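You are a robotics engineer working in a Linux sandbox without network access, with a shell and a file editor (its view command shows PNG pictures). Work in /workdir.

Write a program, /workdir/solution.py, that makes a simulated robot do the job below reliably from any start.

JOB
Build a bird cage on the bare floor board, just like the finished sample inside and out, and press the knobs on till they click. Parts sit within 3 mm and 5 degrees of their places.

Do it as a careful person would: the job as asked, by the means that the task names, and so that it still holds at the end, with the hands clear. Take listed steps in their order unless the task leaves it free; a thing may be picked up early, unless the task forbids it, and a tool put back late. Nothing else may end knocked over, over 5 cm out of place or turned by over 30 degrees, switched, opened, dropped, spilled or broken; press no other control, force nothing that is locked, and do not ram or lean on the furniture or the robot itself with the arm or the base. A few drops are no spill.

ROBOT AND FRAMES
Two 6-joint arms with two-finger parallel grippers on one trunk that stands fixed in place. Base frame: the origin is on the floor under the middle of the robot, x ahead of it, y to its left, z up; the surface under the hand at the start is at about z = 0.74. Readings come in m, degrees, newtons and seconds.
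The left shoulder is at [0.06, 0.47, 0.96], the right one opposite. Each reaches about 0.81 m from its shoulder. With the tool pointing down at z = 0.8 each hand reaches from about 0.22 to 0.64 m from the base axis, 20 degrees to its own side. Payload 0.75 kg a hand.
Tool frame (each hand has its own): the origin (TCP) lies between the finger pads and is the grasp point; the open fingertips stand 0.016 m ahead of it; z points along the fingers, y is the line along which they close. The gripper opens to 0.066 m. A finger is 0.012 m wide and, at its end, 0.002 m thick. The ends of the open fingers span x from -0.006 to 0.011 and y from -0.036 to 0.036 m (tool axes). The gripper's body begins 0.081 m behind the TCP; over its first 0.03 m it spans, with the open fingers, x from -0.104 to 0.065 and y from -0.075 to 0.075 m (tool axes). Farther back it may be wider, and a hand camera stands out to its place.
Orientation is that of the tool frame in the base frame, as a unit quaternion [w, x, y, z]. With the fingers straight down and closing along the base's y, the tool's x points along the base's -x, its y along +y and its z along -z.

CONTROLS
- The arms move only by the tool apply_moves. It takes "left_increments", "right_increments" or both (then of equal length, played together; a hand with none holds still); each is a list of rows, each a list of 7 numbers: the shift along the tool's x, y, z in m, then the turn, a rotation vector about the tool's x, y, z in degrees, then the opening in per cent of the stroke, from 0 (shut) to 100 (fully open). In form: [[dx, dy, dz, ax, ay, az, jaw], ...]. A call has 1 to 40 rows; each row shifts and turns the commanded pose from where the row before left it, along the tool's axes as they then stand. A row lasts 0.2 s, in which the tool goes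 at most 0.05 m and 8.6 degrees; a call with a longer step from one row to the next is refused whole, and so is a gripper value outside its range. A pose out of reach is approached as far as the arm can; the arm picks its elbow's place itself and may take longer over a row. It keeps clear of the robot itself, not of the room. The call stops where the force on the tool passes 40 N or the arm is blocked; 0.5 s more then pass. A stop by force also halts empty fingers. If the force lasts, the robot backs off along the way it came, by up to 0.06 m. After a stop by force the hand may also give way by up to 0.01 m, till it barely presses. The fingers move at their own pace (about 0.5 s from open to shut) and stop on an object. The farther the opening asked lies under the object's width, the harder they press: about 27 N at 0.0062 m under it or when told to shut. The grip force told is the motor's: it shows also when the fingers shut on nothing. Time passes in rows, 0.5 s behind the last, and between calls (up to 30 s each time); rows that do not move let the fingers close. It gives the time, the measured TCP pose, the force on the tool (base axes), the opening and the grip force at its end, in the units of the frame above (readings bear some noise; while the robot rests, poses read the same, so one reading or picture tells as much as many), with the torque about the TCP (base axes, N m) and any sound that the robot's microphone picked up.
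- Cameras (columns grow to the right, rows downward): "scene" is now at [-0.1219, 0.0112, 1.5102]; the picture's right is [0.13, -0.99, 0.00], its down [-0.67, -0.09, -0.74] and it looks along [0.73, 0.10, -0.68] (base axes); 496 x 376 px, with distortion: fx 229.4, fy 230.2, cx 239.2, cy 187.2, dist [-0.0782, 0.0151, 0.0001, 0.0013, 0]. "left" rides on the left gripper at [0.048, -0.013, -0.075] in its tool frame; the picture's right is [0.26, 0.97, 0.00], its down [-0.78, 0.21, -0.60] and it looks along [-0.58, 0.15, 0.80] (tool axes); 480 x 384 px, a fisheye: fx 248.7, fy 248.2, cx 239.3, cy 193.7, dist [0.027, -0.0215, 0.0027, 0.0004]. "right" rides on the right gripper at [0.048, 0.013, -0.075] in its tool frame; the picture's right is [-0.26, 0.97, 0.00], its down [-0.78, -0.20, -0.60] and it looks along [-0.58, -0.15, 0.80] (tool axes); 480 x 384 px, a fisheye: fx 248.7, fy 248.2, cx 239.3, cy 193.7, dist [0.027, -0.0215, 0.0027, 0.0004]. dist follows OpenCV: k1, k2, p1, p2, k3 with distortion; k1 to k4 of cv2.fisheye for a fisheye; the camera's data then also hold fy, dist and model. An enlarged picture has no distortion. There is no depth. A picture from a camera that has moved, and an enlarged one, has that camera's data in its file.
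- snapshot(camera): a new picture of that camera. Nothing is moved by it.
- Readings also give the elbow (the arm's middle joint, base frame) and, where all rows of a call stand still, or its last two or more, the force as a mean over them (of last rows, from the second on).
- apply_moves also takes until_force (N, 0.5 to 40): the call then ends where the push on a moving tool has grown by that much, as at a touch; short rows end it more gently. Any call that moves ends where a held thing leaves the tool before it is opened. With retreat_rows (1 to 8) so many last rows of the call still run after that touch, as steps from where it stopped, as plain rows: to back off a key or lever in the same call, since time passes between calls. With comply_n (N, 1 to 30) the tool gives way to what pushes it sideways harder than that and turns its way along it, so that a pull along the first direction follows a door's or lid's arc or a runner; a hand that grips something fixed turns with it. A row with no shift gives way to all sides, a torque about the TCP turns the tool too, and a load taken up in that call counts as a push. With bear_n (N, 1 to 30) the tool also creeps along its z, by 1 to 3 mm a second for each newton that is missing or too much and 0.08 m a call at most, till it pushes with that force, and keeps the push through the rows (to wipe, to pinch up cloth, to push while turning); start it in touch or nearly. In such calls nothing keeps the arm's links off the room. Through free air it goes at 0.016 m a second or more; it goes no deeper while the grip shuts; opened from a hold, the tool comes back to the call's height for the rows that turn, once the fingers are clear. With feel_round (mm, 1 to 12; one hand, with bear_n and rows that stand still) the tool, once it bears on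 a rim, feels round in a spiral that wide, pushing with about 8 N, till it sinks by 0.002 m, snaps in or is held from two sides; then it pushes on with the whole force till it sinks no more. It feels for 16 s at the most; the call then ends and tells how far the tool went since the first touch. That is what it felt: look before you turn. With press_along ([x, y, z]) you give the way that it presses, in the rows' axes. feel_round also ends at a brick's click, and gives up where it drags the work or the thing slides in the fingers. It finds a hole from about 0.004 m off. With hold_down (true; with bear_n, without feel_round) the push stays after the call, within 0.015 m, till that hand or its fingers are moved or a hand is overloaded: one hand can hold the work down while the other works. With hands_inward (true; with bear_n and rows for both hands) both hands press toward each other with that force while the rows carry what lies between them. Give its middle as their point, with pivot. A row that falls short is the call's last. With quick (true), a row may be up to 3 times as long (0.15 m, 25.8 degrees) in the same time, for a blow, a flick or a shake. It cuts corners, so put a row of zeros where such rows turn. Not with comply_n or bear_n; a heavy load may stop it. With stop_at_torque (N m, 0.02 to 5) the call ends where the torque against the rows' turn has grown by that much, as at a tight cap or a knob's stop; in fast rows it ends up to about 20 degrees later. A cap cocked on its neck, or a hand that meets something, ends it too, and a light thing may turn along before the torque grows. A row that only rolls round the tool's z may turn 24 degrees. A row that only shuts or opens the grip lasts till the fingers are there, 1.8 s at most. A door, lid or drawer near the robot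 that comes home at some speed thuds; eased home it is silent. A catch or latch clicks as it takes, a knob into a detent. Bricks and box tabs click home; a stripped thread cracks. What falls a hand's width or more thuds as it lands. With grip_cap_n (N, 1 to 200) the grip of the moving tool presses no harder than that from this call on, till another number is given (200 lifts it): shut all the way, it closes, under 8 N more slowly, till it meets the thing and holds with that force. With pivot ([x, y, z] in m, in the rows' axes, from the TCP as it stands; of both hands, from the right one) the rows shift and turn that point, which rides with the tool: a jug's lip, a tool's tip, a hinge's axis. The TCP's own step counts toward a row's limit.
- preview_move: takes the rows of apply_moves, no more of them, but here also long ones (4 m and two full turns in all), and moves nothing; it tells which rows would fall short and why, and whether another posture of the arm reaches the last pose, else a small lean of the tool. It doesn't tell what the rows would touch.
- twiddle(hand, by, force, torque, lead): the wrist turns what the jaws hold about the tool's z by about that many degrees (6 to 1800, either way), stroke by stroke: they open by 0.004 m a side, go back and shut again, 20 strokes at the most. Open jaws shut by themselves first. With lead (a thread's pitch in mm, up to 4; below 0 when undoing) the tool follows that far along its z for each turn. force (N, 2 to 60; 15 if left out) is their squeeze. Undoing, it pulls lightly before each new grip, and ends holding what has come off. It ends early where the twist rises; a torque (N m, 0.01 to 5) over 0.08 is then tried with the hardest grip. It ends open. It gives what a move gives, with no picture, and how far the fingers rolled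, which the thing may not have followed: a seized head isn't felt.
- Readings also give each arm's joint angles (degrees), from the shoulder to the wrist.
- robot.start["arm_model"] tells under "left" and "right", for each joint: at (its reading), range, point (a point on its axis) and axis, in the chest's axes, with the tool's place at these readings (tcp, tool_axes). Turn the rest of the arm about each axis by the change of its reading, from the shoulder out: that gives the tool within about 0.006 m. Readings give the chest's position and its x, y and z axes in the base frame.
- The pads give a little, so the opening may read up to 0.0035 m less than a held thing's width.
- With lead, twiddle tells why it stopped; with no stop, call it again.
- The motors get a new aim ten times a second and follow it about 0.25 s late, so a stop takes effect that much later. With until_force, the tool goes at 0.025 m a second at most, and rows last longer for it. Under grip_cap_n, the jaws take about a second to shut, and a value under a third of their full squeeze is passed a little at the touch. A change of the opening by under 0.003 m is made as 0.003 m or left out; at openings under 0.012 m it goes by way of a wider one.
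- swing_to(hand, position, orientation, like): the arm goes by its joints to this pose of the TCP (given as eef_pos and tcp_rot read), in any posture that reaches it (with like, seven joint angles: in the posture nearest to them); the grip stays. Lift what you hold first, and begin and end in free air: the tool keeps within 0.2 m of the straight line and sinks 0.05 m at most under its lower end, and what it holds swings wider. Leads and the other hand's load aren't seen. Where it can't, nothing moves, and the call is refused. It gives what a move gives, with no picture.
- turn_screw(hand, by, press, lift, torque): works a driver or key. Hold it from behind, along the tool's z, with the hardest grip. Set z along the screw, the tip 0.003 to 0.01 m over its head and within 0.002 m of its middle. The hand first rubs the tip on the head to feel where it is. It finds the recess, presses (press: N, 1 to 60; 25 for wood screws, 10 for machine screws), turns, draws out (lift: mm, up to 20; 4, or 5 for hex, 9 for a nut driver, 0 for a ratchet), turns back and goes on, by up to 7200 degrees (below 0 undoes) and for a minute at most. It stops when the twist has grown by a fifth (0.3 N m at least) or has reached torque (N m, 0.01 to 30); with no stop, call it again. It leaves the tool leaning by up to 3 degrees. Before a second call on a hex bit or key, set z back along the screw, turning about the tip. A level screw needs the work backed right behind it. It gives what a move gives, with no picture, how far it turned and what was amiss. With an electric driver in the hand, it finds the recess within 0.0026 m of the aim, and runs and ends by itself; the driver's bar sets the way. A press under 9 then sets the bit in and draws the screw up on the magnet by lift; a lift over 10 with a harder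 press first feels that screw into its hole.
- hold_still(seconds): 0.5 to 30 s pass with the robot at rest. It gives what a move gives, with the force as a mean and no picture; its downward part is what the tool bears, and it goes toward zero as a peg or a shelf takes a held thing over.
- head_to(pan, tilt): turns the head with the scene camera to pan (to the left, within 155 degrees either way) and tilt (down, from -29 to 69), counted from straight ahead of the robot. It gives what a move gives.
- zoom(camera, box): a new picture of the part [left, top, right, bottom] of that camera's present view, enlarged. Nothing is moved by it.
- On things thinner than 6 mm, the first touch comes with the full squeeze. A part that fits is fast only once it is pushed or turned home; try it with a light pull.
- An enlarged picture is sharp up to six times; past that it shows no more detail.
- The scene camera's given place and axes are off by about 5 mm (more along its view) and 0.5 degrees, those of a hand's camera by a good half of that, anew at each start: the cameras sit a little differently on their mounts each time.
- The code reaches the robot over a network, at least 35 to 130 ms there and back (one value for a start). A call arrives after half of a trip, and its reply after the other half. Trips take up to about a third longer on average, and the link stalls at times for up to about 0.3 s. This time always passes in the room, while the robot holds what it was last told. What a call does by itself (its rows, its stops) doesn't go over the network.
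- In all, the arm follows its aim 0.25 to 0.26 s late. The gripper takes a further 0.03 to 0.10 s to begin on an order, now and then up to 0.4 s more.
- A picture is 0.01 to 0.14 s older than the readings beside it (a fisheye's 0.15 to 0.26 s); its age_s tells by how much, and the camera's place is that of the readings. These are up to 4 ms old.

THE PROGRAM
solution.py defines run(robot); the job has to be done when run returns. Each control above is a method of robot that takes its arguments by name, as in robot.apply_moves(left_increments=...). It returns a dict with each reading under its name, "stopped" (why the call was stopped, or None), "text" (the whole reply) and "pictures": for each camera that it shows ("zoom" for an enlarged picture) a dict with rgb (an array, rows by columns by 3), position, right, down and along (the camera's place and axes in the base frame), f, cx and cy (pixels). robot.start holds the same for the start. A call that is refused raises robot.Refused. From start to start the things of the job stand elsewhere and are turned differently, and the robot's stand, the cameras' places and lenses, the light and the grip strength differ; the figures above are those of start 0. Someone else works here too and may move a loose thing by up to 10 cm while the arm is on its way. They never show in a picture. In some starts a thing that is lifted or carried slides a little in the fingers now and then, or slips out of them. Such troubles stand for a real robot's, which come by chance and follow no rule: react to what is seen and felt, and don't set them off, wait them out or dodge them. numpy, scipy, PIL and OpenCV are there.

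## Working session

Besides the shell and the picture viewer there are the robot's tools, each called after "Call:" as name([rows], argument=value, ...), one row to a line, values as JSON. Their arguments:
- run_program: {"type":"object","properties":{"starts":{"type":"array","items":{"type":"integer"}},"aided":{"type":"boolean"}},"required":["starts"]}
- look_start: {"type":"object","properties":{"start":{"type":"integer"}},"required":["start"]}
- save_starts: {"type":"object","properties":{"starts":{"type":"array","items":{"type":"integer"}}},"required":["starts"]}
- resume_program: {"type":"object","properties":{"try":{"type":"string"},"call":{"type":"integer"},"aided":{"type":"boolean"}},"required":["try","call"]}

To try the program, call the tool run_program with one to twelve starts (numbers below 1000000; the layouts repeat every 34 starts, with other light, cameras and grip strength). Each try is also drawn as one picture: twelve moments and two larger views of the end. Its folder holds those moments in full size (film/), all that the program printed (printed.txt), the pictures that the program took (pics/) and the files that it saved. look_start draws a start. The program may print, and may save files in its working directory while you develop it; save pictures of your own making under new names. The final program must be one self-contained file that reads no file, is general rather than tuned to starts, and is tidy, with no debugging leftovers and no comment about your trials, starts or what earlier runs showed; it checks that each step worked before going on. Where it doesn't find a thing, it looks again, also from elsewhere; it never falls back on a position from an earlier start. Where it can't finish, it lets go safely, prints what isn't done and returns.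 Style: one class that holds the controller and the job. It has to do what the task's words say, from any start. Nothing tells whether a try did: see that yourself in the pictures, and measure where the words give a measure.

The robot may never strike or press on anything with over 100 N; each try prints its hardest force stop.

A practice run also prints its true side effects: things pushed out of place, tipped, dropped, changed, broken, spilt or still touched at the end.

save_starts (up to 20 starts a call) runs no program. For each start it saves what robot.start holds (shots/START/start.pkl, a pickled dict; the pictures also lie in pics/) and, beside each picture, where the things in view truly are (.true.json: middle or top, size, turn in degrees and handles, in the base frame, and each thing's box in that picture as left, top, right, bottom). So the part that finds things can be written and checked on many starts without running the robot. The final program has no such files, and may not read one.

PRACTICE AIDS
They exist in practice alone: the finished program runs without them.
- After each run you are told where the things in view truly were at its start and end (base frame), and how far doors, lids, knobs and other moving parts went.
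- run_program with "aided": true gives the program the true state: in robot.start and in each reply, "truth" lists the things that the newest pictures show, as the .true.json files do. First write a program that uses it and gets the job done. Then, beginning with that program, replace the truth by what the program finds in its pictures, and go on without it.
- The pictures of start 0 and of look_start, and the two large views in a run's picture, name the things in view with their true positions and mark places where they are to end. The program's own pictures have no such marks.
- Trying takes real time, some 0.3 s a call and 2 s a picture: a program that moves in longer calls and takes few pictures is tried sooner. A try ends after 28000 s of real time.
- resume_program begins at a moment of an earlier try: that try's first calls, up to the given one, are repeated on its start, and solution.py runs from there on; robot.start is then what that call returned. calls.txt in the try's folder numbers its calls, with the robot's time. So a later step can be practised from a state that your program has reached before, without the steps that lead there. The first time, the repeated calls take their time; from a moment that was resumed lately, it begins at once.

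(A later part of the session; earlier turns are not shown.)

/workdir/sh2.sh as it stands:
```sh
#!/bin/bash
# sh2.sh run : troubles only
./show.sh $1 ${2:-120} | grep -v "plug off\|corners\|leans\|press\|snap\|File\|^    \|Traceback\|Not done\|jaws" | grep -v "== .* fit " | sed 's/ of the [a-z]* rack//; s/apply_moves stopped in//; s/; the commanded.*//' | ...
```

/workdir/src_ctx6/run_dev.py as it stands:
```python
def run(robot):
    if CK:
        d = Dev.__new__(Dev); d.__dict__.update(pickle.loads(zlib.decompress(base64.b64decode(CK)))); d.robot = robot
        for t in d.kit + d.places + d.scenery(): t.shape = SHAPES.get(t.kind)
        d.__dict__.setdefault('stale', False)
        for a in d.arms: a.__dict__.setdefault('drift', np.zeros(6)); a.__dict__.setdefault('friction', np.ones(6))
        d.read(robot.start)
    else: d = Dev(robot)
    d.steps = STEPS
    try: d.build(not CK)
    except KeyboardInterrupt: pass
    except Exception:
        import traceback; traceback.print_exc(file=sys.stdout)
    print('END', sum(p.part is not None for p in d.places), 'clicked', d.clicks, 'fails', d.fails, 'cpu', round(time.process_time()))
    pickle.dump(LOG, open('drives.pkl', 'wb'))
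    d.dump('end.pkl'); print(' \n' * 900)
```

```bash
cd /workdir && cat src/e_move.py; cat src/z_dev.py src/run_dev.py
```

```text
# ---------------------------------------------------------------- the robot at its job

class CageBuilder:
    """Controls the arms and the cameras, and builds the cage. A step that fails raises RuntimeError."""

    def __init__(self, robot):
        self.robot = robot
        self.chance = np.random.default_rng(0)
        self.belief = SimpleNamespace(frames=[], cov=np.zeros((0, 0)))
        self.arms = [self.new_arm("left", -1), self.new_arm("right", 1)]
        self.read(robot.start)
        for arm in self.arms:
            arm.camera = self.new_camera(arm.name, robot.start["pictures"][arm.name], arm.tool)
            arm.bracket = arm.camera.local.copy()
            loosen(self.belief, arm.camera, 5, 0.3)
        self.head = self.edge = self.site = None
        self.stale = True  # whether some thing's place has to be found anew
        self.things = [frame("platform", kind="platform")]  # those whose places are known
        self.kit, self.fallen, self.clicks = [], [], 0
        self.pulls = 0
        self.setbacks = 0  # steps that have failed since a part was last put in its place
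        self.board = self.new_group("board", "board")
        self.sample = self.new_group("board", "sample", DESIGN)
        self.racks = [self.new_group(kind, kind, RACKED[kind]) for kind in RACKED]
        for name in ("roof", "cup", "knob 1", "knob 2", "knob 3", "knob 4"):
            self.new_group(name.split()[0], name)
        self.parts = [thing for thing in self.kit if thing.kind in {kind for kind, *_ in DESIGN}
                      and thing.parent is not self.sample]
        for part in self.parts:
            part.rack, part.racked = part.parent, part.local.copy()
            if part.parent:
                self.seat(part, part.parent, world(part))
        self.places = [frame(kind, flat(*np.multiply(place, MM), yaw), self.board, kind) for kind, place, yaw, _ in DESIGN]
        for place, (*_, symmetry) in zip(self.places, DESIGN):
            place.symmetry, place.part, place.fast, place.tries = symmetry, None, place.kind != "knob", 0

    def new_arm(self, name, side):
        arm = SimpleNamespace(name=name, side=side, signs=np.array([side, 1, 1, side, 1, side]), seats=[], links=[],
                              mount=shift(0.06, -0.47 * side, 0.96), jaw=100.0, squeeze=200, aim=None,
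                              adrift=True, held=None, grip_width=0.0, opening=STROKE, visited=[],
                              drift=np.zeros(6), friction=np.ones(6))
        arm.shoulder = link = frame(name + " shoulder", arm.mount)
        loosen(self.belief, link, 4, 0.35)
        for k, (axis, kind, deviation) in enumerate(zip(JOINT_AXES, LINK_KINDS, JOINT_DOUBT)):
            arm.seats.append(frame(f"{name} joint {k}", parent=link))
            link = frame(f"{name} link {k}", parent=arm.seats[-1], kind=kind)
            loosen(self.belief, link, 0, deviation * np.eye(3)[axis])
            arm.links.append(link)
        arm.tool = frame(name + " hand", TOOL, link, "hand")
        loosen(self.belief, arm.tool, 0.3, 0.06)
        arm.fingers = [frame(f"{name} finger {s}", parent=arm.tool, kind=f"finger {s}") for s in (1, -1)]
        arm.body = [link for link in arm.links if link.shape] + [arm.tool] + arm.fingers
        return arm

    def new_camera(self, name, lens, parent=None):
        camera = frame(name, parent=parent)
        put(camera, lens_pose(lens))
        camera.lens, camera.tint, camera.tints = lens, np.zeros(2), []
        self.view_of(camera, lens)
        return camera

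    def new_group(self, kind, name, riders=()):
        """A thing that rests on the table, with others that ride on it; its place is still unknown."""
        lead = frame(name, RESTS[kind], kind=kind)
        self.kit += [lead] + [frame(f"{sort} {k + 1} of the {name}", flat(*np.multiply(place, MM), yaw), lead, sort)
                              for k, (sort, place, yaw, *_) in enumerate(riders)]
        return lead

    def group_of(self, lead):
        return [lead] + [thing for thing in self.kit if thing is not lead and rides_on(thing, lead)]

    def other(self, arm):
        return self.arms[arm is self.arms[0]]

    # ------------------------------------------------------------ readings

    def call(self, control, **arguments):
        reply = getattr(self.robot, control)(**arguments)
        if "left_eef_pos" in reply:
            self.read(reply)
        return reply

    def read(self, reply):
        for arm in self.arms:
            arm.joints = np.delete(reply[arm.name + "_joint angles"], 2) * arm.signs
            turn = Rotation.from_quat(np.roll(reply[arm.name + "_tcp_rot"], -1)).as_matrix()
            self.refine_joints(arm, pose(reply[arm.name + "_eef_pos"], turn), 0.05)
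            arm.width = reply[arm.name + "_gripper_width"]
            for finger, side in zip(arm.fingers, (1, -1)):
                finger.local = shift(0, side * arm.width / 2)

    @staticmethod
    def refine_joints(arm, tool, degrees):
        """Make the rounded joint readings agree with a reading of the tool's pose that is good to so many degrees."""
        links = chain(arm.mount, arm.joints)
        weight = 1 / np.repeat([0.1 * MM, degrees * DEG], 3)
        rates = joint_rates(links, tool[:3, 3]) * DEG * weight[:, None]
        arm.joints = arm.joints + np.linalg.solve(rates.T @ rates + np.eye(6) / 0.04 ** 2,
                                                  rates.T @ (weight * difference(tool, links[6])))
        for seat, link, axis, angle in zip(arm.seats, LINKS, JOINT_AXES, arm.joints):
            seat.local = link @ about(axis, angle)

    @staticmethod
    def offsets(arm):
        """How far the joints truly stand from their readings."""
        return rotvec(np.array([link.local for link in arm.links]))[np.arange(6), JOINT_AXES] / DEG

    def links_at(self, arm, joints):
        return chain(world(arm.shoulder), joints + self.offsets(arm))

    def joints_for(self, arm, tools):
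        return wrap(postures(world(arm.shoulder), tools) - self.offsets(arm))

    # ------------------------------------------------------------ room to move

    def obstacles(self, arm, but=(), other_arm=True):
        things = self.things + (self.other(arm).body if other_arm else [])
        return boxes_of([thing for thing in things if thing is not arm.held and thing not in but])

    def arm_boxes(self, arm, joints, width=None):
        """The boxes of the arm and its hand for each set of joint angles."""
        links = self.links_at(arm, joints)
        width = np.broadcast_to(max(arm.width, arm.jaw * STROKE / 100) if width is None else width, len(links))
        carriers = [links[:, k] for k, kind in enumerate(LINK_KINDS) if kind] + [links[:, 6]]
        for side in (1, -1):
            carriers.append(links[:, 6].copy())
            carriers[-1][:, :3, 3] += side * width[:, None] / 2 * links[:, 6, :3, 1]
        poses = np.concatenate([T[:, None] @ part.shape.middles for T, part in zip(carriers, arm.body)], 1)
        return poses, np.concatenate([part.shape.halves for part in arm.body])

    def gaps(self, arm, joints, obstacles, width=None, enough=0.04):
        return least_gaps(*self.arm_boxes(arm, joints, width), obstacles, True, enough)

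    def loaded_gaps(self, arm, joints, obstacles):
        gaps = self.gaps(arm, joints, obstacles)
        if arm.held:
            poses = self.links_at(arm, joints)[:, 6:] @ arm.held.local @ arm.held.shape.middles
            gaps = np.minimum(gaps, least_gaps(poses, arm.held.shape.halves, obstacles))
        return gaps

    def exits(self, arm, joints):
        """Joint angles that lead up and out of a posture."""
        T = self.links_at(arm, joints)[6]
        tools = [shift(z=up) @ T @ shift(z=-back) for up in (0.03, 0.07, 0.12, 0.18, 0.25) for back in (0, 0.06)]
        lifted = self.joints_for(arm, np.array(tools))[:, int(joints[4] < 0)]
        raised = joints - np.outer((8, 16, 24, 34), (0, 1, -0.5, 0, 0, 0))
        return np.vstack([lifted[np.isfinite(awkwardness(lifted))], raised])

    def route(self, arm, goal, margin=0.02):
        """Joint angles to pass through on a free way to the goal, from a random road map that is checked lazily."""
        obstacles, ends = self.obstacles(arm), np.array([arm.joints, goal])
        end_gaps = self.loaded_gaps(arm, ends, obstacles)
        ups = self.links_at(arm, ends)[:, 6, 2, :3]
        steady = 0.8 if arm.held and arm.held.kind in ("cup", "roof") else 0

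        def free(joints):
            away = length((joints[:, None] - ends) * JOINT_SWEEP)
            need = np.minimum(margin, (np.minimum(end_gaps - 0.003, end_gaps / 2) + 0.08 * np.maximum(away - 0.03, 0)).min(1))
            tools = self.links_at(arm, joints)[:, 6]
            level = (tools[:, 2, :3] @ ups.T).max(1) > steady * ups[0] @ ups[1]
            return (self.loaded_gaps(arm, joints, obstacles) >= need) & level & (tools[:, 0, 3] > 0.12)

        exits = [self.exits(arm, joints) for joints in ends]
        nodes, blocked, clear = ends, {}, set()
        for count, spread in ((0, 0), (40, 0.3), (80, 0.7), (120, 1.4)):
            first, last = [side[self.chance.integers(len(side), size=count)] for side in exits]
            more = first + np.clip(self.chance.uniform(-0.3, 1.3, (count, 1)), 0, 1) * (last - first)
            more += spread * self.chance.uniform(0, 1, (count, 1)) * (
                self.chance.standard_normal((count, 6)) * (18, 16, 22, 14, 16, 16) + (0, -16, 6, 0, 0, 0))
            more = np.vstack([more, *exits]) if count and len(nodes) == 2 else more
            more = more[np.isfinite(awkwardness(more))]
            nodes = np.vstack([nodes, more[free(more)]]) if len(more) else nodes
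            spans = length((nodes[:, None] - nodes) * JOINT_SWEEP)
            cost = spans + 0.06 + sum(nearness(nodes * JOINT_SWEEP, spot * JOINT_SWEEP) for spot in blocked.values())
            for _ in range(1 + count // 2):
                for i, j in blocked:
                    cost[i, j] = cost[j, i] = 0
                before, way = dijkstra(cost, indices=1, return_predecessors=True)[1], [0]
                if before[0] < 0:
                    break
                while way[-1] != 1:
                    way.append(before[way[-1]])
                for i, j in zip(way, way[1:]):
                    if (i, j) not in clear:
                        steps = np.linspace(nodes[i], nodes[j], 3 + int(spans[i, j] / 0.012))
                        hits = steps[~free(steps)]
                        if len(hits):
                            blocked[i, j] = hits[len(hits) // 2]
                            cost += nearness(nodes * JOINT_SWEEP, blocked[i, j] * JOINT_SWEEP)
                            break
                        clear.add((i, j))
                else:
                    return nodes[way]
        return None

    # ------------------------------------------------------------ moving

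    def paced(self, arm, knots, pace):
        """Joint angles for each row along the knots, easing in and out; a pace of 1 is about 0.15 m/s."""
        tools = self.links_at(arm, knots)[:, 6]
        turns = length(rotvec(inv(tools[:-1]) @ tools[1:])) / DEG
        steps = np.max([length(np.diff(tools[:, :3, 3], axis=0)) / 0.03, turns / 5.5,
                        np.abs(np.diff(knots, axis=0)).max(1) / 7], axis=0)
        total = np.r_[0, np.cumsum(steps + 1e-9)]
        count = int(1.2 * total[-1] / pace) + 2
        speed = np.minimum(np.minimum(np.arange(count) + 1, count - np.arange(count) - 0.5), 3.5)
        return np.stack([np.interp(np.cumsum(speed) / speed.sum() * total[-1], total, q) for q in knots.T], 1)

    def drive(self, arm, path, force=(0, 0, 0), touching=False):
        """Command joint angles row by row, ahead of them by their lag; with a force, so that the tool pushes so."""
        rows, steps = [], np.diff(np.vstack([arm.joints, path]), axis=0)
        for k, (joints, direction) in enumerate(zip(path, np.sign(steps) * (np.abs(steps).sum(0) > LEAST_TURNS))):
            links = chain(arm.mount, joints)
            rates = joint_rates(links, links[6, :3, 3])
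            torques = gravity_torques(links) - (k + 1) / len(path) * np.dot(force, rates[:3])
            band = SOFTNESS[1] + SOFTNESS[2] * np.abs(torques)
            command = joints - SOFTNESS[0] * torques + direction * band * arm.friction
            start, goal = arm.aim, nudged(chain(arm.mount, command)[6], -arm.drift)
            twist = difference(goal, start)
            count = 1 + int(max(length(twist[:3]) / 0.049, length(twist[3:]) / DEG / 8.4))
            for part in np.arange(1, count + 1) / count:
                row = inv(arm.aim) @ between(start, goal, part)
                rows.append([*row[:3, 3].tolist(), *(rotvec(row) / DEG).tolist(), arm.jaw])
                arm.aim = arm.aim @ row
        stopped = self.send(arm, rows)
        errors = (arm.joints - path[-1]) * np.abs(direction)
        if not touching and not stopped and np.abs(errors).max() < 2:
            most = np.repeat([2 * MM, 0.45 * DEG], 3)
            arm.drift += (0.1 if self.parked(arm) else 0.27) * np.clip(rates @ errors * DEG, -most, most)
            arm.friction = np.clip(arm.friction - 0.03 * np.clip(errors, -0.45, 0.45) * direction / band, 0.6, 1.6)
        return stopped

    def send(self, arm, rows, **options):
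        """Run rows, and tell whether they were stopped; the commanded pose is then no longer known well."""
        for first in range(0, len(rows), 40):
            reply = self.call("apply_moves", **{arm.name + "_increments": rows[first:first + 40]}, **options)
            self.clicks += any(sound in reply["text"].partition("heard")[2] for sound in ("snap", "click"))
            if reply["stopped"]:
                arm.aim, arm.adrift = chain(arm.mount, arm.joints)[6], True
                break
        loosen(self.belief, arm.tool, 0.08, 0.02)
        if arm.held and (arm.width < 0.3 * arm.grip_width or "left the tool" in str(reply["stopped"])):
            part, arm.held = arm.held, None
            self.lose(part)
            raise RuntimeError(f"the {part.name} has slipped out of the fingers")
        return bool(reply["stopped"])

    def swing(self, arm, joints):
        """Go to joint angles by the robot's own joint move, after which the commanded pose is known."""
        T = chain(arm.mount, joints)[6]
        turn = np.roll(Rotation.from_matrix(T[:3, :3]).as_quat(), 1)
        try:
            self.call("swing_to", hand=arm.name, position=T[:3, 3].tolist(), orientation=turn.tolist(),
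                      like=np.insert(joints * arm.signs, 2, 0).tolist())
        except self.robot.Refused as refusal:
            raise RuntimeError(f"the {arm.name} arm can't swing: {refusal}") from refusal
        arm.aim, arm.adrift = T, False

    def travel(self, arm, goal):
        """Go through free air to the joint angles."""
        for _ in range(3):
            if arm.adrift and self.loaded_gaps(arm, arm.joints[None], self.obstacles(arm))[0] > 0.02:
                self.swing(arm, arm.joints)
            way = self.route(arm, goal)
            if way is None and not self.parked(self.other(arm)) and not self.other(arm).held:
                self.park(self.other(arm))
                way = self.route(arm, goal)
            if way is None:
                way = self.route(arm, goal, 0.008)
            if way is None:
                raise RuntimeError(f"the {arm.name} arm finds no free way")
            legs = [self.paced(arm, np.linspace(a, b, 12), 0.8 if arm.held else 1.2) for a, b in zip(way, way[1:])]
            self.drive(arm, np.vstack(legs))
            arm.tool.local = TOOL.copy()
            loosen(self.belief, arm.tool, 0.3, 0.06, afresh=True)
            if np.abs(arm.joints - goal).max() < 3 and not arm.adrift:
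                return
            arm.adrift = True
        raise RuntimeError(f"the {arm.name} arm doesn't get to its goal")

    def line(self, arm, *goals):
        """Joint angles that take the tool along straight lines through the poses; None if it can't go so."""
        tools = [world(arm.tool)]
        for goal in goals:
            start, twist = tools[-1], difference(goal, tools[-1])
            count = 1 + int(length(twist[:3]) / 0.008 + length(twist[3:]) / DEG / 3)
            tools += [between(start, goal, part) for part in np.arange(1, count + 1) / count]
        knots = self.joints_for(arm, np.array(tools) @ inv(arm.tool.local) @ TOOL)[:, int(arm.joints[4] < 0)]
        knots[0] = arm.joints
        inside = np.all((knots > JOINT_LIMITS[0] + 1) & (knots < JOINT_LIMITS[1] - 1))
        return knots if inside and np.abs(np.diff(knots, axis=0)).max() < 20 else None

    def slide(self, arm, *goals, pace=0.4, **how):
        knots = self.line(arm, *goals)
        if knots is None:
            raise RuntimeError(f"the {arm.name} arm can't move straight there")
        return self.drive(arm, self.paced(arm, knots, pace), **how)

    def set_jaws(self, arm, width, squeeze=None):
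        """Open or shut the fingers to a width, pressing no harder than the squeeze."""
        arm.jaw = float(np.clip(100 * width / STROKE, 0, 100))
        options = {} if squeeze in (None, arm.squeeze) else {"grip_cap_n": squeeze}
        arm.squeeze = squeeze or arm.squeeze
        return self.send(arm, [[0.0] * 6 + [arm.jaw]] * 3, **options)

    @staticmethod
    def parking(arm):
        return np.array([-8.0 * arm.side, -25, 100, 0, 95, 0])

    def parked(self, arm):
        return np.abs(arm.joints - self.parking(arm)).max() < 4

    def park(self, arm):
        if not self.parked(arm):
            self.travel(arm, self.parking(arm))


import pickle, time, io, base64, zlib, sys
np.set_printoptions(precision=2, suppress=True, linewidth=200)
_fit = fit
LOG = []
VERBOSE = [True]
def short(n): return n.replace(' of the ', '/').replace(' rack', 'R').replace('sample', 'S')
def overlay(view, things, targets, scale=1.5):
    im = cv2.resize(view.lens['rgb'], None, fx=scale, fy=scale, interpolation=cv2.INTER_CUBIC)
    m = edge_marks(view, things, targets, most=1500)
    if m:
        find_edges(m, 4); ok = ((m.score > .1) & (np.abs(m.place) < 1.3)).any(1)
        for p, o in zip(m.uv, ok):
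            c = (p + .5) * scale - .5
            cv2.circle(im, (int(c[0] * 16), int(c[1] * 16)), 12, (0, 255, 255) if o else (255, 0, 255), -1, cv2.LINE_AA, 4)
    return im
def upgrade(d):
    for p in d.parts:
        if not hasattr(p, 'rack'):
            p.rack = next((r for r in d.racks if r.name in p.name), None)
            p.racked = p.rack and flat(*np.multiply(RACKED[p.rack.kind][int(p.name.split(' of ')[0][-1]) - 1][1], MM), 0)
class Dev(CageBuilder):
    n = 0; calls = 0
    def call(self, control, **a):
        r = super().call(control, **a); self.calls += 1; self.last = {k: v for k, v in r.items() if k != 'pictures'}; self.now = r.get('time_s', 0) or getattr(self, 'now', 0)
        for l in r['text'].splitlines():
            if control not in ('zoom', 'snapshot') and not l.startswith(('left_', 'right_', 'time_s', 'chest', 'head pan', 'left joints', 'right joints', 'stops so far', 'stopped in')): print('  TEXT', self.calls, l[:200])
        if r.get('stopped'): print('  STOP', self.calls, control, r['stopped'])
        return r
    def note(self, tag, views, targets, text):
        self.n += 1
        print(f'  [{self.n}@{self.calls}] {tag}', '+'.join(v.camera.name for v in views), text)
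        ims = [overlay(v, self.scenery(), targets) for v in views]; H = max(i.shape[0] for i in ims)
        cv2.imwrite(f'v{self.n:03d}.jpg', np.hstack([np.pad(i, ((0, H - i.shape[0]), (0, 0), (0, 0))) for i in ims])[..., ::-1], [1, 88])
    def match(self, views, targets, *a, **k):
        before = world(targets[0]).copy(); t = time.process_time()
        r = super().match(views, targets, *a, **k)
        d = difference(world(targets[0]), before)
        self.note('match', views, targets, ('ok ' if r.good else 'BAD ') + ' '.join(f'{short(x.name)}:{r.match[x.name]:.2f}/{r.count[x.name]}' for x in targets[:3]) + f' all {r.overall:.2f} strain {r.strain:.1f} moved {d[:3]/MM} {d[3:]/DEG} {time.process_time()-t:.1f}s')
        return r
    def best_of(self, group, poses, views, *a, **k):
        t = time.process_time(); r = super().best_of(group, poses, views, *a, **k)
        self.note('best_of', views, group, f'{short(group[0].name)} n={len(poses)} worth {r:.2f} at {centre(group[0])/MM} {heading(world(group[0])[:,0]):.0f} {time.process_time()-t:.1f}s')
        return r
    def drive(self, arm, path, force=(0, 0, 0), touching=False):
        if arm.held and not touching: self.drop_on_way(arm, path)
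        j0, aim0 = arm.joints.copy(), arm.aim.copy()
        r = super().drive(arm, path, force, touching)
        LOG.append(dict(arm=arm.name, j0=j0, aim0=aim0, path=path, force=np.array(force), touching=touching, j1=arm.joints.copy(), aim1=arm.aim.copy(), held=arm.held and arm.held.kind, stopped=r, call=self.calls, lag=(arm.drift.copy(), arm.friction.copy()), f=self.last[arm.name + '_force']))
        return r
    def report(self):
        for a in self.arms: print(a.name, 'offsets', self.offsets(a), 'mount', difference(a.camera.local, a.bracket)[:3] / MM, a.friction)
    def dump(self, name):
        r, self.robot = self.robot, None
        for c in [self.head] + [a.camera for a in self.arms]: c.lens = dict(c.lens, rgb=np.zeros_like(c.lens['rgb']))
        pickle.dump(self.__dict__, open(name, 'wb')); self.robot = r
    fails = 0
    def look_round(self):
        if self.head is None: super().look_round()
    def attempt(self, step, *a):
        def traced(*a):
            try: step(*a)
            except ValueError: import traceback; traceback.print_exc(file=sys.stdout); raise
        return super().attempt(traced, *a)
    dropped = ()
    def drop_on_way(self, arm, path):
        kind = arm.held.kind.split()[-1]
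        if kind in DROPS and kind not in self.dropped and len(path) > 12 and self.site is not None:
            self.dropped += (kind,)
            chance = np.random.default_rng(int(abs(arm.joints[0]) * 1000))
            self.drive(arm, path[:int(len(path) * chance.uniform(.15, .95))], touching=True)
            self.drop(arm)
    def drop(self, arm):
        part = arm.held; print('== DROP', part.name, 'at', centre(part) / MM)
        arm.held = None; self.send(arm, [[0.] * 6 + [min(100, (arm.width + .008) / STROKE * 100)]] * 6); self.send(arm, [[0.] * 6 + [arm.jaw]] * 3); self.lose(part)
        raise RuntimeError('dropped for practice')
    def take(self, plan):
        fresh = plan.arm.held is None and self.other(plan.arm).held is None
        super().take(plan); kind = plan.part.kind.split()[-1] + '^'
        if fresh and kind in DROPS and kind not in self.dropped: self.dropped += (kind,); self.drop(plan.arm)
    def guesses(self, part, views):
        t = time.process_time(); r = super().guesses(part, views)
        print(f'  [g@{self.calls}]', short(part.name), '+'.join(v.camera.name for v in views), ' '.join(f'{w:.2f}@{np.rint(apply(T, middle_of(part)) / MM).astype(int)}' for T, w in r[:3]), f'{time.process_time()-t:.1f}s')
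        return r
    def find_fallen(self, part, views):
        super().find_fallen(part, views)
        print(f'== @{self.calls} [{self.n}] fallen', short(part.name), *((centre(part) / MM, 'up', world(part)[2, :3]) if part in self.things else ('not found',)))
    def review(self):
        self.dump(f'ck{self.calls:03d}.pkl'); self.steps -= 1
        if self.steps < 0: raise KeyboardInterrupt
        super().review()
    def recover(self, *a, **k):
        self.fails += 1; self.dump(f'fail{self.calls:03d}.pkl')
        if self.fails > MAXFAIL: raise KeyboardInterrupt
        super().recover(*a, **k)
    def say(self, what, plan):
        g = world(plan.part) @ plan.grip
        print(f'== @{self.calls} t={self.now:.0f} {what} {short(plan.part.name)} {plan.arm.name} cost {plan.cost:.1f} tilt {np.arccos(np.clip(-g[2,2],-1,1))/DEG:.0f}', f'width {plan.how.width/MM:.0f} to {plan.path[-1][:2,3]/MM} {heading(plan.path[-1][:,0]):.0f}' if what == 'pull' else f'to {plan.goal[:3,3]/MM}')
    def fit_part(self, plan): self.say('fit', plan); super().fit_part(plan)
    def hand_over(self, plan):
        plan.goal = plan.onward.start; self.say('pass', plan); super().hand_over(plan)
    def lay_aside(self, plan): self.say('aside', plan); super().lay_aside(plan)
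    def straighten(self, plan): print(f'== @{self.calls} straighten {short(plan.part.name)} {plan.arm.name} {plan.cost:.1f}'); super().straighten(plan)
    def press(self, place): print(f'== @{self.calls} press {place.part.name}'); super().press(place)
    def pull(self, plan): self.say('pull', plan); super().pull(plan)
    def set_jaws(self, arm, width, *a, **k):
        r = super().set_jaws(arm, width, *a, **k)
        if width == 0 or abs(arm.width - width) > .003: print(f'   jaws @{self.calls} {width/MM:.0f} -> {arm.width/MM:.1f}')
        return r
MAXFAIL = 24
def run(robot):
    if DROPS[0].isdigit():
        r = np.random.default_rng(int(np.sum(robot.start['pictures']['scene']['rgb'])))
        DROPS[:] = r.choice([k + m for k in ('post', 'post', 'perch', 'wall', 'wall', 'cup', 'knob', 'roof') for m in ('', '^')], int(DROPS[0]), replace=False).tolist(); print('DROPS', DROPS)
    if CK:
        d = Dev.__new__(Dev); d.__dict__.update(pickle.loads(zlib.decompress(base64.b64decode(CK)))); d.robot = robot
        for t in d.kit + d.places + d.scenery(): t.shape = SHAPES.get(t.kind)
        [d.__dict__.setdefault(k, v) for k, v in dict(stale=False, fallen=[], pulls=0, setbacks=0).items()]
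        for a in d.arms: a.__dict__.setdefault('drift', np.zeros(6)); a.__dict__.setdefault('friction', np.ones(6))
        upgrade(d); d.read(robot.start)
    else: d = Dev(robot)
    d.steps = STEPS
    try: d.build()
    except KeyboardInterrupt: pass
    except Exception:
        import traceback; traceback.print_exc(file=sys.stdout)
    print('END', sum(p.part is not None for p in d.places), 'clicked', d.clicks, 'fails', d.fails, 'cpu', round(time.process_time()))
    pickle.dump(LOG, open('drives.pkl', 'wb'))
    d.dump('end.pkl'); print(' \n' * 900)
```

```bash
cd /workdir && for s in 54 69 43; do echo "--- $s"; ./sh2.sh 025_start$s 130 30; done; sed -n 1,140p src/b_shapes.py
```

```text
--- 54
DROPS ['roof^', 'wall']
== @42 t=80 aside knob 1 right cost 2.5 tilt 0 to [ 498.71 -245.7   750.5 ]
== @59 t=135 pull board right cost 1.9 tilt 30 width 30 to [426.29 -37.11] -4
== @76 t=162 aside cup left cost 0.9 tilt 0 to [538.99 520.37 740.  ]
== @95 t=202 aside knob 3 left cost 3.6 tilt 14 to [386.39 504.89 750.5 ]
== @112 t=235 pull board right cost 12.6 tilt 20 width 55 to [441.56 -25.58] -46
== @127 t=264 pull board right cost 0.6 tilt 10 width 55 to [420. -50.] 180
== DROP short wall 2 at [ 281.17  -36.69 1028.77]
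  TEXT 368 heard: thud, thud
dropped for practice
== @385 [109] fallen short wall 2/wallR [ 324.66 -242.6   815.93] up [0.11 0.56 0.82]
the short wall 2 isn't where it was
== @408 [118] fallen short wall 2/wallR not found
== @528 t=844 pull wallR left cost 0.0 tilt 15 width 16 to [526.97 334.75] -93
== @550 t=873 pass long wall 4/wallR left cost 3.6 tilt 40 to [482.56  20.58 995.74]
== @651 [181] fallen short wall 2/wallR not found
== @656 [182] fallen short wall 2/wallR not found
== @661 [183] fallen short wall 2/wallR not found
== @672 [186] fallen short wall 2/wallR not found
== @684 [189] fallen short wall 2/wallR not found
== @694 [191] fallen short wall 2/wallR [ 509.82 -421.7   745.24] up [ 0. -1. -0.]
no short wall was at hand
the short wall 2 can't be brought to its place
== @717 [199] fallen short wall 2/wallR [704.72 668.59 811.08] up [ 0.97  0.   -0.24]
== @724 t=1151 pass short wall 2/wallR left cost 14.1 tilt 80 to [ 400.72  -91.32 1124.15]
the short wall 2 isn't where it was
== @739 [208] fallen short wall 2/wallR not found
== @755 [215] fallen short wall 2/wallR not found
== @766 [218] fallen short wall 2/wallR not found
== @771 [219] fallen short wall 2/wallR not found
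--- 69
DROPS ['post', 'cup']
== @42 t=68 aside cup left cost 1.2 tilt 15 to [638.4  386.07 740.  ]
== DROP cup at [539.46  89.19 909.69]
  TEXT 52 heard: thud
dropped for practice
== @63 [32] fallen cup [547.02  87.77 775.73] up [ 0.02 -0.01  1.  ]
== @63 t=132 aside cup left cost 1.4 tilt 31 to [663.09 440.76 740.  ]
== @80 t=162 aside knob 2 left cost 2.8 tilt 0 to [320.18 502.81 750.5 ]
== @97 t=195 pull board right cost 3.7 tilt 0 width 55 to [406.75  56.19] -177
== @114 t=227 pull board left cost 0.4 tilt 10 width 55 to [380.  75.] 165
the cup isn't where it was
== @141 t=268 aside cup left cost 2.3 tilt 45 to [607.99 483.06 740.  ]
== @158 t=294 aside knob 1 left cost 4.0 tilt 14 to [449.01 536.87 750.5 ]
== DROP post 2 at [ 311.19 -233.39  998.1 ]
  TEXT 218 heard: thud, thud
dropped for practice
== @229 [56] fallen post 2/postR [ 337.47 -322.17  828.15] up [ 0.12  0.05 -0.99]
the post 2 can't be brought to its place
== @243 [59] fallen post 2/postR not found
the post 3 isn't where it was
== @283 [67] fallen post 2/postR [ 338.43 -324.83  829.48] up [-0.    0.16  0.99]
== @287 [68] fallen post 3/postR [ 338.63 -326.49  840.93] up [-0.16 -0.    0.99]
the post 2 can't be brought to its place
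== @302 [71] fallen post 2/postR not found
== @428 [125] fallen post 2/postR not found
== @434 [126] fallen post 2/postR not found
== @443 [128] fallen post 2/postR not found
== @454 [131] fallen post 2/postR not found
== @465 [134] fallen post 2/postR not found
== @476 [137] fallen post 2/postR not found
--- 43
DROPS ['wall', 'cup']
== @42 t=80 pull board left cost 2.2 tilt 30 width 30 to [498.36  86.4 ] 29
== @58 t=133 aside knob 1 left cost 2.7 tilt 0 to [383.67 248.42 750.5 ]
== @75 t=157 pull board left cost 1.5 tilt 30 width 55 to [440.  25.] 15
== DROP cup at [ 350.54 -123.44  898.82]
dropped for practice
== @109 [40] fallen cup [ 348.13 -158.04  755.67] up [ 0.01 -0.01  1.  ]
the cup isn't where it was
== @154 [49] fallen cup [482.4   28.76 764.  ] up [ 0. -0.  1.]
== DROP short wall 2 at [550.91 291.44 928.09]
dropped for practice
== @356 [81] fallen short wall 2/wallR [440.81 255.1  757.  ] up [-0.21  0.98  0.  ]
== @362 t=585 pass short wall 2/wallR left cost 9.7 tilt 12 to [526.3  -11.53 994.49]
the fingers missed the short wall 2
== @379 t=604 pass short wall 2/wallR left cost 9.5 tilt 12 to [ 392.32   -7.31 1069.81]
the fingers missed the short wall 2
== @397 t=625 pass short wall 2/wallR left cost 9.7 tilt 12 to [ 366.43  142.74 1090.59]
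the short wall 2 isn't where it was
== @409 [100] fallen short wall 2/wallR [438.67 240.14 758.44] up [ 0.2   0.98 -0.02]
== @415 t=648 pass short wall 2/wallR left cost 9.9 tilt 12 to [356.58 125.85 963.79]
the fingers missed the short wall 2
== @434 [107] fallen short wall 2/wallR [444.78 223.13 760.04] up [-0.21 -0.98 -0.05]
== @440 t=688 pass short wall 2/wallR left cost 10.6 tilt 17 to [ 375.21   20.32 1069.22]
the fingers missed the short wall 2
== @459 t=709 pass short wall 2/wallR left cost 10.5 tilt 17 to [ 477.61   73.65 1151.52]
the fingers missed the short wall 2
== @476 t=728 pass short wall 2/wallR left cost 10.5 tilt 21 to [ 544.64  152.02 1085.38]
the fingers missed the short wall 2
== @495 [126] fallen short wall 2/wallR [445.74 207.32 761.27] up [-0.11 -0.99 -0.03]
== @501 t=761 pass short wall 2/wallR left cost 9.8 tilt 7 to [ 461.59   71.8  1125.06]
# ---------------------------------------------------------------- shapes of the kit and the robot (mm)

ANY, GREEN, BROWN, PALE, RED, TEAL, DARK, ROUGH = range(8)
TABLE_Z = 0.74
SOCKETS = [(108, 68), (-108, 68), (-108, -68), (108, -68)]
PERCH_SOCKET, RECESS = (-45, 0), (52, 0)
TENON, POST_HEIGHT, PEG_TOP, WALL_HEIGHT, ROOF_THICKNESS = 13, 150, 174, 149, 8
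KNOB_RADIUS, KNOB_LENGTH, CUP_HEIGHT, RECESS_DEPTH, GROOVE_FLOOR = 10.5, 27, 32, 12, 5.6


def piece(points, stuff, tone=1.0, cut=False):
    """A convex piece of a thing; with cut, a hollow in it."""
    points = np.asarray(points, float) * MM
    hull = ConvexHull(points)
    normals = hull.equations[:, :3]
    edges = [np.r_[points[np.delete(hull.simplices[i], k)].ravel(), normals[i], normals[j]]
             for i, others in enumerate(hull.neighbors) for k, j in enumerate(others)
             if j > i and normals[i] @ normals[j] < 0.9999]
    low, high = points.min(0), points.max(0)
    return SimpleNamespace(points=points, planes=np.unique(hull.equations.round(7), axis=0),
                           edges=np.reshape(edges, (-1, 4, 3)), area=hull.area, stuff=stuff, tone=tone, cut=cut,
                           middle=(low + high) / 2, half=(high - low) / 2)


def block(xs, ys, zs, stuff=ROUGH, **more):
    xs, ys = [(-s, s) if np.isscalar(s) else s for s in (xs, ys)]
    return piece(list(itertools.product(xs, ys, zs)), stuff, **more)


def turned(profile, stuff, at=(0, 0), sides=24, axes=np.eye(4), **more):
    """A round piece from its (radius, height) profile."""
    angles = (np.arange(sides) + 0.5) * 2 * np.pi / sides
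    return piece(apply(axes, [(at[0] + r * np.cos(a), at[1] + r * np.sin(a), z) for r, z in profile for a in angles]),
                 stuff, **more)


def shape(pieces, hull=None):
    """The pieces that show in pictures, and the boxes that must not be run into."""
    hull = [part for part in hull or pieces if not part.cut]
    return SimpleNamespace(pieces=pieces, middles=np.array([pose(part.middle) for part in hull]),
                           halves=np.array([part.half for part in hull]))


def wall_shape(half, door=False):
    inner = half - 12
    pieces = [block(xs, 3, (0, WALL_HEIGHT), PALE) for xs in ((-half, -inner), (inner, half))]
    pieces += [block(inner, 3, zs, PALE) for zs in ((0, 13), (71, 78), (136, WALL_HEIGHT))]
    hull = [block(half, 3, (0, WALL_HEIGHT))]
    if door:
        pieces += [block(xs, 5, (13, 71), RED) for xs in ((-32, -23), (23, 32))]
        pieces += [block(23, 5, zs, RED) for zs in ((13, 22), (62, 71))]
        hull += [block(32, 5, (13, 71))]
    return shape(pieces, hull)


def finger_shape(side):
    """A finger whose pad lies in y = 0."""
    waist = [(-20.4, 5.15, -36), (18.4, 5, -36), (18.3, 25.5, -36), (-12, 22, -36)]
    tip = [(-1.7, 0, 16.1), (8.1, 0, 16.1), (-1.7, 2.5, 16.1), (8.1, 2, 16.1)]
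    root = [(x, y, z) for x, z in ((-22, -73), (29, -73), (29, -52)) for y in (8, 28)]
    pieces = [piece(np.multiply(waist + end, (1, side, 1)), stuff) for end, stuff in ((tip, DARK), (root, ROUGH))]
    slices = [block((-1.7 - 0.34 * (16 - back), 8.1 + 0.2 * (16 - back)), (0, side * (2.3 + 0.44 * (16 - back))),
                    (back, front)) for front, back in ((16, 12), (12, 5), (5, -5), (-5, -19), (-19, -35))]
    return shape(pieces, slices + [block((-23, 32), (0, side * 28), (-73, -35))])


def all_shapes():
    board = [block(125, 85, (-20, 0), BROWN), block(35, (-103, -85), (-18.5, -1.5), RED)]
    for at in SOCKETS + [PERCH_SOCKET]:
        board += [turned([(7.3 * 2 ** 0.5, 0.01), (5.8 * 2 ** 0.5, -1.5)], BROWN, at, 4, tone=0.9, cut=True),
                  turned([(5.8 * 2 ** 0.5, -1.49), (5.8 * 2 ** 0.5, -14)], BROWN, at, 4, tone=0.3, cut=True)]
    board += [turned([(21.2, 0.01), (19.6, -1.6)], BROWN, RECESS, tone=0.7, cut=True),
              turned([(19.6, -1.59), (19.6, -RECESS_DEPTH)], BROWN, RECESS, tone=0.5, cut=True)]
    strips = ((-10, -3.6), (3.6, 10))
    post = [block(5.6, 5.6, (-TENON, POST_HEIGHT), BROWN, tone=0.7),
            turned([(4, POST_HEIGHT), (4, PEG_TOP - 2), (2.6, PEG_TOP)], PALE)]
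    post_hull = post + [block(10, 10, (0, POST_HEIGHT))]
    post += [block(xs, ys, (0, POST_HEIGHT), BROWN) for xs in strips for ys in strips]
    perch = [block(5.6, 5.6, (-TENON, 62), PALE), block(9.7, 9.7, (0, 4), PALE),
             turned([(5, -50), (5, 50)], PALE, (0, 65), axes=about(0, 90))]
    cup = [turned([(18.5, 0), (19.1, 5), (19.1, CUP_HEIGHT)], TEAL),
           turned([(16, 3), (16, CUP_HEIGHT + 0.01)], TEAL, tone=0.6, cut=True)]
    knob = [turned([(KNOB_RADIUS, 0), (KNOB_RADIUS, 18.4), (8.9, 22.8), (4.7, 26.4), (1, KNOB_LENGTH)], RED),
            turned([(6.2, -0.01), (4.1, 2.2)], RED, tone=0.8, cut=True),
            turned([(4.1, 2.19), (4.1, 16)], RED, tone=0.3, cut=True)]
    top = (-ROOF_THICKNESS, 0)
    roof = [block(125, ys, top, PALE) for ys in ((-83, -53), (53, 83))]
    roof += [block(xs, 53, top, PALE) for xs in ((-125, -99), (-13, 13), (99, 125))]
    roof += [turned([(10.5, 0), (5.5, 23)], BROWN), turned([(5.5, 23), (11.8, 27), (11.8, 30.5), (8, 33)], BROWN)]
    roof += [turned([(4.7, 0.01), (4.7, -ROOF_THICKNESS)], ANY, at, tone=0.4, cut=True) for at in SOCKETS]
    rails = ((-53, -37), (37, 53))
    rack_base = [block(53, 125, (-8, 0), PALE, tone=0.8)]
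    wall_rack = rack_base + [block(xs, ys, (0, 22), PALE, tone=0.8) for xs in rails for ys in (
        (-125, -108.7), (-101.3, -38.7), (-31.3, 31.3), (38.7, 101.3), (108.7, 125))]
    hand = [block(26, 75, (-108, -73)), block((26, 66), 26, (-101, -78)),
            block((-106, -26), 28, (-136, -81)), block((-42, 24), 28, (-175, -108))]
    return {"board": shape(board), "post": shape(post, post_hull), "perch": shape(perch), "cup": shape(cup),
            "knob": shape(knob), "roof": shape(roof, [block(125, 83, top), block(12, 12, (0, 33))]),
            "short wall": wall_shape(62), "long wall": wall_shape(102), "door wall": wall_shape(102, True),
            "post rack": shape([block(126, 30, (-20, 0), PALE, tone=0.9)]),
            "wall rack": shape(wall_rack, rack_base + [block(xs, 125, (0, 22)) for xs in rails]),
            "platform": shape([block((-300, 200), 650, (0, 835))]),
            "upper arm": shape([block((-30, 30), 52, (-25, 325)), block((30, 90), 45, (275, 325))]),
            "forearm": shape([block(28, 52, (-25, 200))]), "wrist": shape([block(28, 42, (0, 115))]),
            "knuckle": shape([block(30, 36, (-20, 30))]), "hand": shape(hand),
            "finger 1": finger_shape(1), "finger -1": finger_shape(-1)}


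SHAPES = all_shapes()
ROOF_TOP = POST_HEIGHT + ROOF_THICKNESS
# The finished cage: each part's place on the board (mm), its turn, and the turn after which it looks the same.
DESIGN = ([("perch", (*PERCH_SOCKET, 0), 0, 180), ("cup", (*RECESS, -RECESS_DEPTH), 0, 30)]
          + [("post", (*at, 0), 0, 90) for at in SOCKETS]
          + [("short wall", (x, 0, 0), 90, 180) for x in (-108, 108)]
          + [("door wall", (0, -68, 0), 0, 180), ("long wall", (0, 68, 0), 0, 180), ("roof", (0, 0, ROOF_TOP), 0, 180)]
          + [("knob", (*at, ROOF_TOP), 0, 15) for at in SOCKETS])
# What the racks hold, and how each loose thing rests on the table.
RACKED = {"post rack": [("perch", (-100, 0, 0), 0)] + [("post", (x, 0, 0), 0) for x in (-50, 0, 50, 100)],
          "wall rack": [(kind, (0, y, 0), 0) for kind, y in
                        (("short wall", -105), ("short wall", -35), ("door wall", 35), ("long wall", 105))]}
RESTS = {kind: shift(z=TABLE_Z + height * MM) for kind, height in
         (("board", 20), ("post rack", 20), ("wall rack", 8), ("roof", ROOF_THICKNESS), ("cup", 0))}
RESTS["knob"] = shift(-KNOB_LENGTH / 2 * MM, 0, TABLE_Z + KNOB_RADIUS * MM) @ about(1, 90)
# How far each part may sit from its nominal pose in its holder, along and about its own axes (mm, degrees).
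PLAY = {"post": ((0.3, 0.3, 0.1), (0.3, 0.3, 2)), "perch": ((0.3, 0.3, 0.1), (0.3, 0.3, 2)),
        "wall": ((0.6, 0.6, 0.1), (0.4, 0.1, 0.5)), "cup": ((0.8, 0.8, 0.1), 0), "knob": (0.6, 0.5),
        "roof": ((0.8, 0.8, 0.2), (0.1, 0.1, 0.5))}
FEET = np.array([(x, y, 0) for x, y in SOCKETS]) * MM  # what of the board has to stay over the table
WORK_AREA = np.array([(0.2, -0.72), (1.0, 0.72)])


# ---------------------------------------------------------------- frames and the doubt about them

def frame(name, local=np.eye(4), parent=None, kind=None):
    """A pose that may ride on another one and may have a shape."""
    return SimpleNamespace(name=name, local=local.copy(), parent=parent, kind=kind, shape=SHAPES.get(kind), slot=None)


def world(thing):
    return thing.local if thing.parent is None else world(thing.parent) @ thing.local
```

```bash
cd /workdir && for d in runs/02[0-5]_*; do n=$(grep -c "slipped out" $d/printed.txt); if [ "$n" != 0 ]; then echo "$d"; grep -B3 "slipped out" $d/printed.txt | grep -v "^  \[" | cut -c1-150; fi; done 2>/dev/null | head -70; ls runs | tail -50 | tr '\n' ' '
```

```text
runs/021_start41
   jaws @131 0 -> 37.0
  TEXT 133 heard: thud
  STOP 133 apply_moves stopped in row 10 (left hand): the held thing left the tool; the commanded pose is now the measured one
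the cup has slipped out of the fingers
runs/024_start59
   jaws @389 0 -> 4.8
  STOP 390 apply_moves stopped in row 7 (left hand): the held thing left the tool; the commanded pose is now the measured one
the short wall 1 of the wall rack has slipped out of the fingers
runs/024_start60
   jaws @48 0 -> 37.3
  TEXT 50 heard: thud
  STOP 50 apply_moves stopped in row 8 (left hand): the held thing left the tool; the commanded pose is now the measured one
the cup has slipped out of the fingers
--
   jaws @700 0 -> 11.1
  STOP 702 apply_moves stopped in row 12 (left hand): the held thing left the tool; the commanded pose is now the measured one
the long wall 4 of the wall rack has slipped out of the fingers
runs/024_start66
   jaws @503 0 -> 10.7
  TEXT 505 heard: thud
  STOP 505 apply_moves stopped in row 32 (left hand): the held thing left the tool; the commanded pose is now the measured one
the short wall 2 of the wall rack has slipped out of the fingers
runs/024_start70
   jaws @115 0 -> 36.8
  STOP 117 apply_moves stopped in row 7 (right hand): the held thing left the tool; the commanded pose is now the measured one
the cup has slipped out of the fingers
runs/025_start45
   jaws @52 0 -> 36.7
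  STOP 53 apply_moves stopped in row 6 (left hand): the held thing left the tool; the commanded pose is now the measured one
the cup has slipped out of the fingers
--
the long wall 4 of the wall rack has slid in the fingers
  TEXT 573 heard: thud
  STOP 573 apply_moves stopped in row 38 (left hand): the held thing left the tool; the commanded pose is now the measured one
the long wall 4 of the wall rack has slipped out of the fingers
runs/025_start63
   jaws @49 0 -> 37.5
  STOP 51 apply_moves stopped in row 8 (right hand): the held thing left the tool; the commanded pose is now the measured one
the cup has slipped out of the fingers
016_start31 017_start1 018_start1 019_start1 020_start1 021_start34 021_start37 021_start38 021_start39 021_start40 021_start41 022_start42 022_start44 022_start46 022_start47 022_start48 022_start49 022_start50 022_start51 022_start52 022_start53 022_start55 022_start56 023_start0 023_start48 023_start56 024_start43 024_start45 024_start54 024_start57 024_start58 024_start59 024_start60 024_start61 024_start62 024_start63 024_start66 024_start70 025_start43 025_start45 025_start54 025_start59 025_start63 025_start64 025_start65 025_start67 025_start68 025_start69 025_start70 025_start71 
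```

```bash
cd /workdir && for d in runs/02[1-5]_*; do f=$(grep -m1 -E "^== .* (fit|aside|pass) " $d/printed.txt | awk '{print $4,$5}'); s=$(grep -E "slipped out|has slid" $d/printed.txt | sed 's/ of the .* rack//; s/ in the fingers//; s/ of the fingers//' | tr '\n' ';'); echo "$(basename $d) first: $f | $s"; done | cut -c1-170
```

```text
021_start34 first: aside knob | 
021_start37 first: aside knob | 
021_start38 first: aside knob | 
021_start39 first: aside knob | 
021_start40 first: aside cup | 
021_start41 first: aside cup | the cup has slipped out;
022_start42 first: aside knob | 
022_start44 first: aside knob | 
022_start46 first: aside knob | 
022_start47 first: aside knob | 
022_start48 first: aside knob | 
022_start49 first: aside cup | 
022_start50 first: aside knob | 
022_start51 first: aside cup | 
022_start52 first: aside knob | 
022_start53 first: aside cup | 
022_start55 first: aside knob | 
022_start56 first: aside cup | 
023_start0 first:  | 
023_start48 first:  | 
023_start56 first:  | 
024_start43 first:  | 
024_start45 first:  | 
024_start54 first: aside knob | 
024_start57 first: aside cup | 
024_start58 first: aside cup | the knob 3 has slid;the knob 3 has slid;
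024_start59 first: aside cup | the short wall 1 has slipped out;
024_start60 first: aside cup | the cup has slipped out;the long wall 4 has slipped out;
024_start61 first: fit cup | 
024_start62 first: aside knob | 
024_start63 first:  | 
024_start66 first: aside cup | the short wall 2 has slipped out;
024_start70 first: aside cup | the cup has slipped out;
025_start43 first: aside knob | 
025_start45 first: aside cup | the cup has slipped out;the long wall 4 has slid;the long wall 4 has slipped out;
025_start54 first: aside knob | 
025_start59 first: aside cup | 
025_start63 first: aside cup | the cup has slipped out;
025_start64 first: aside knob | 
025_start65 first: fit cup | 
025_start67 first: aside knob | the short wall 2 has slid;
025_start68 first: aside knob | 
025_start69 first: aside cup | 
025_start70 first: aside cup | 
025_start71 first: aside knob | 
```

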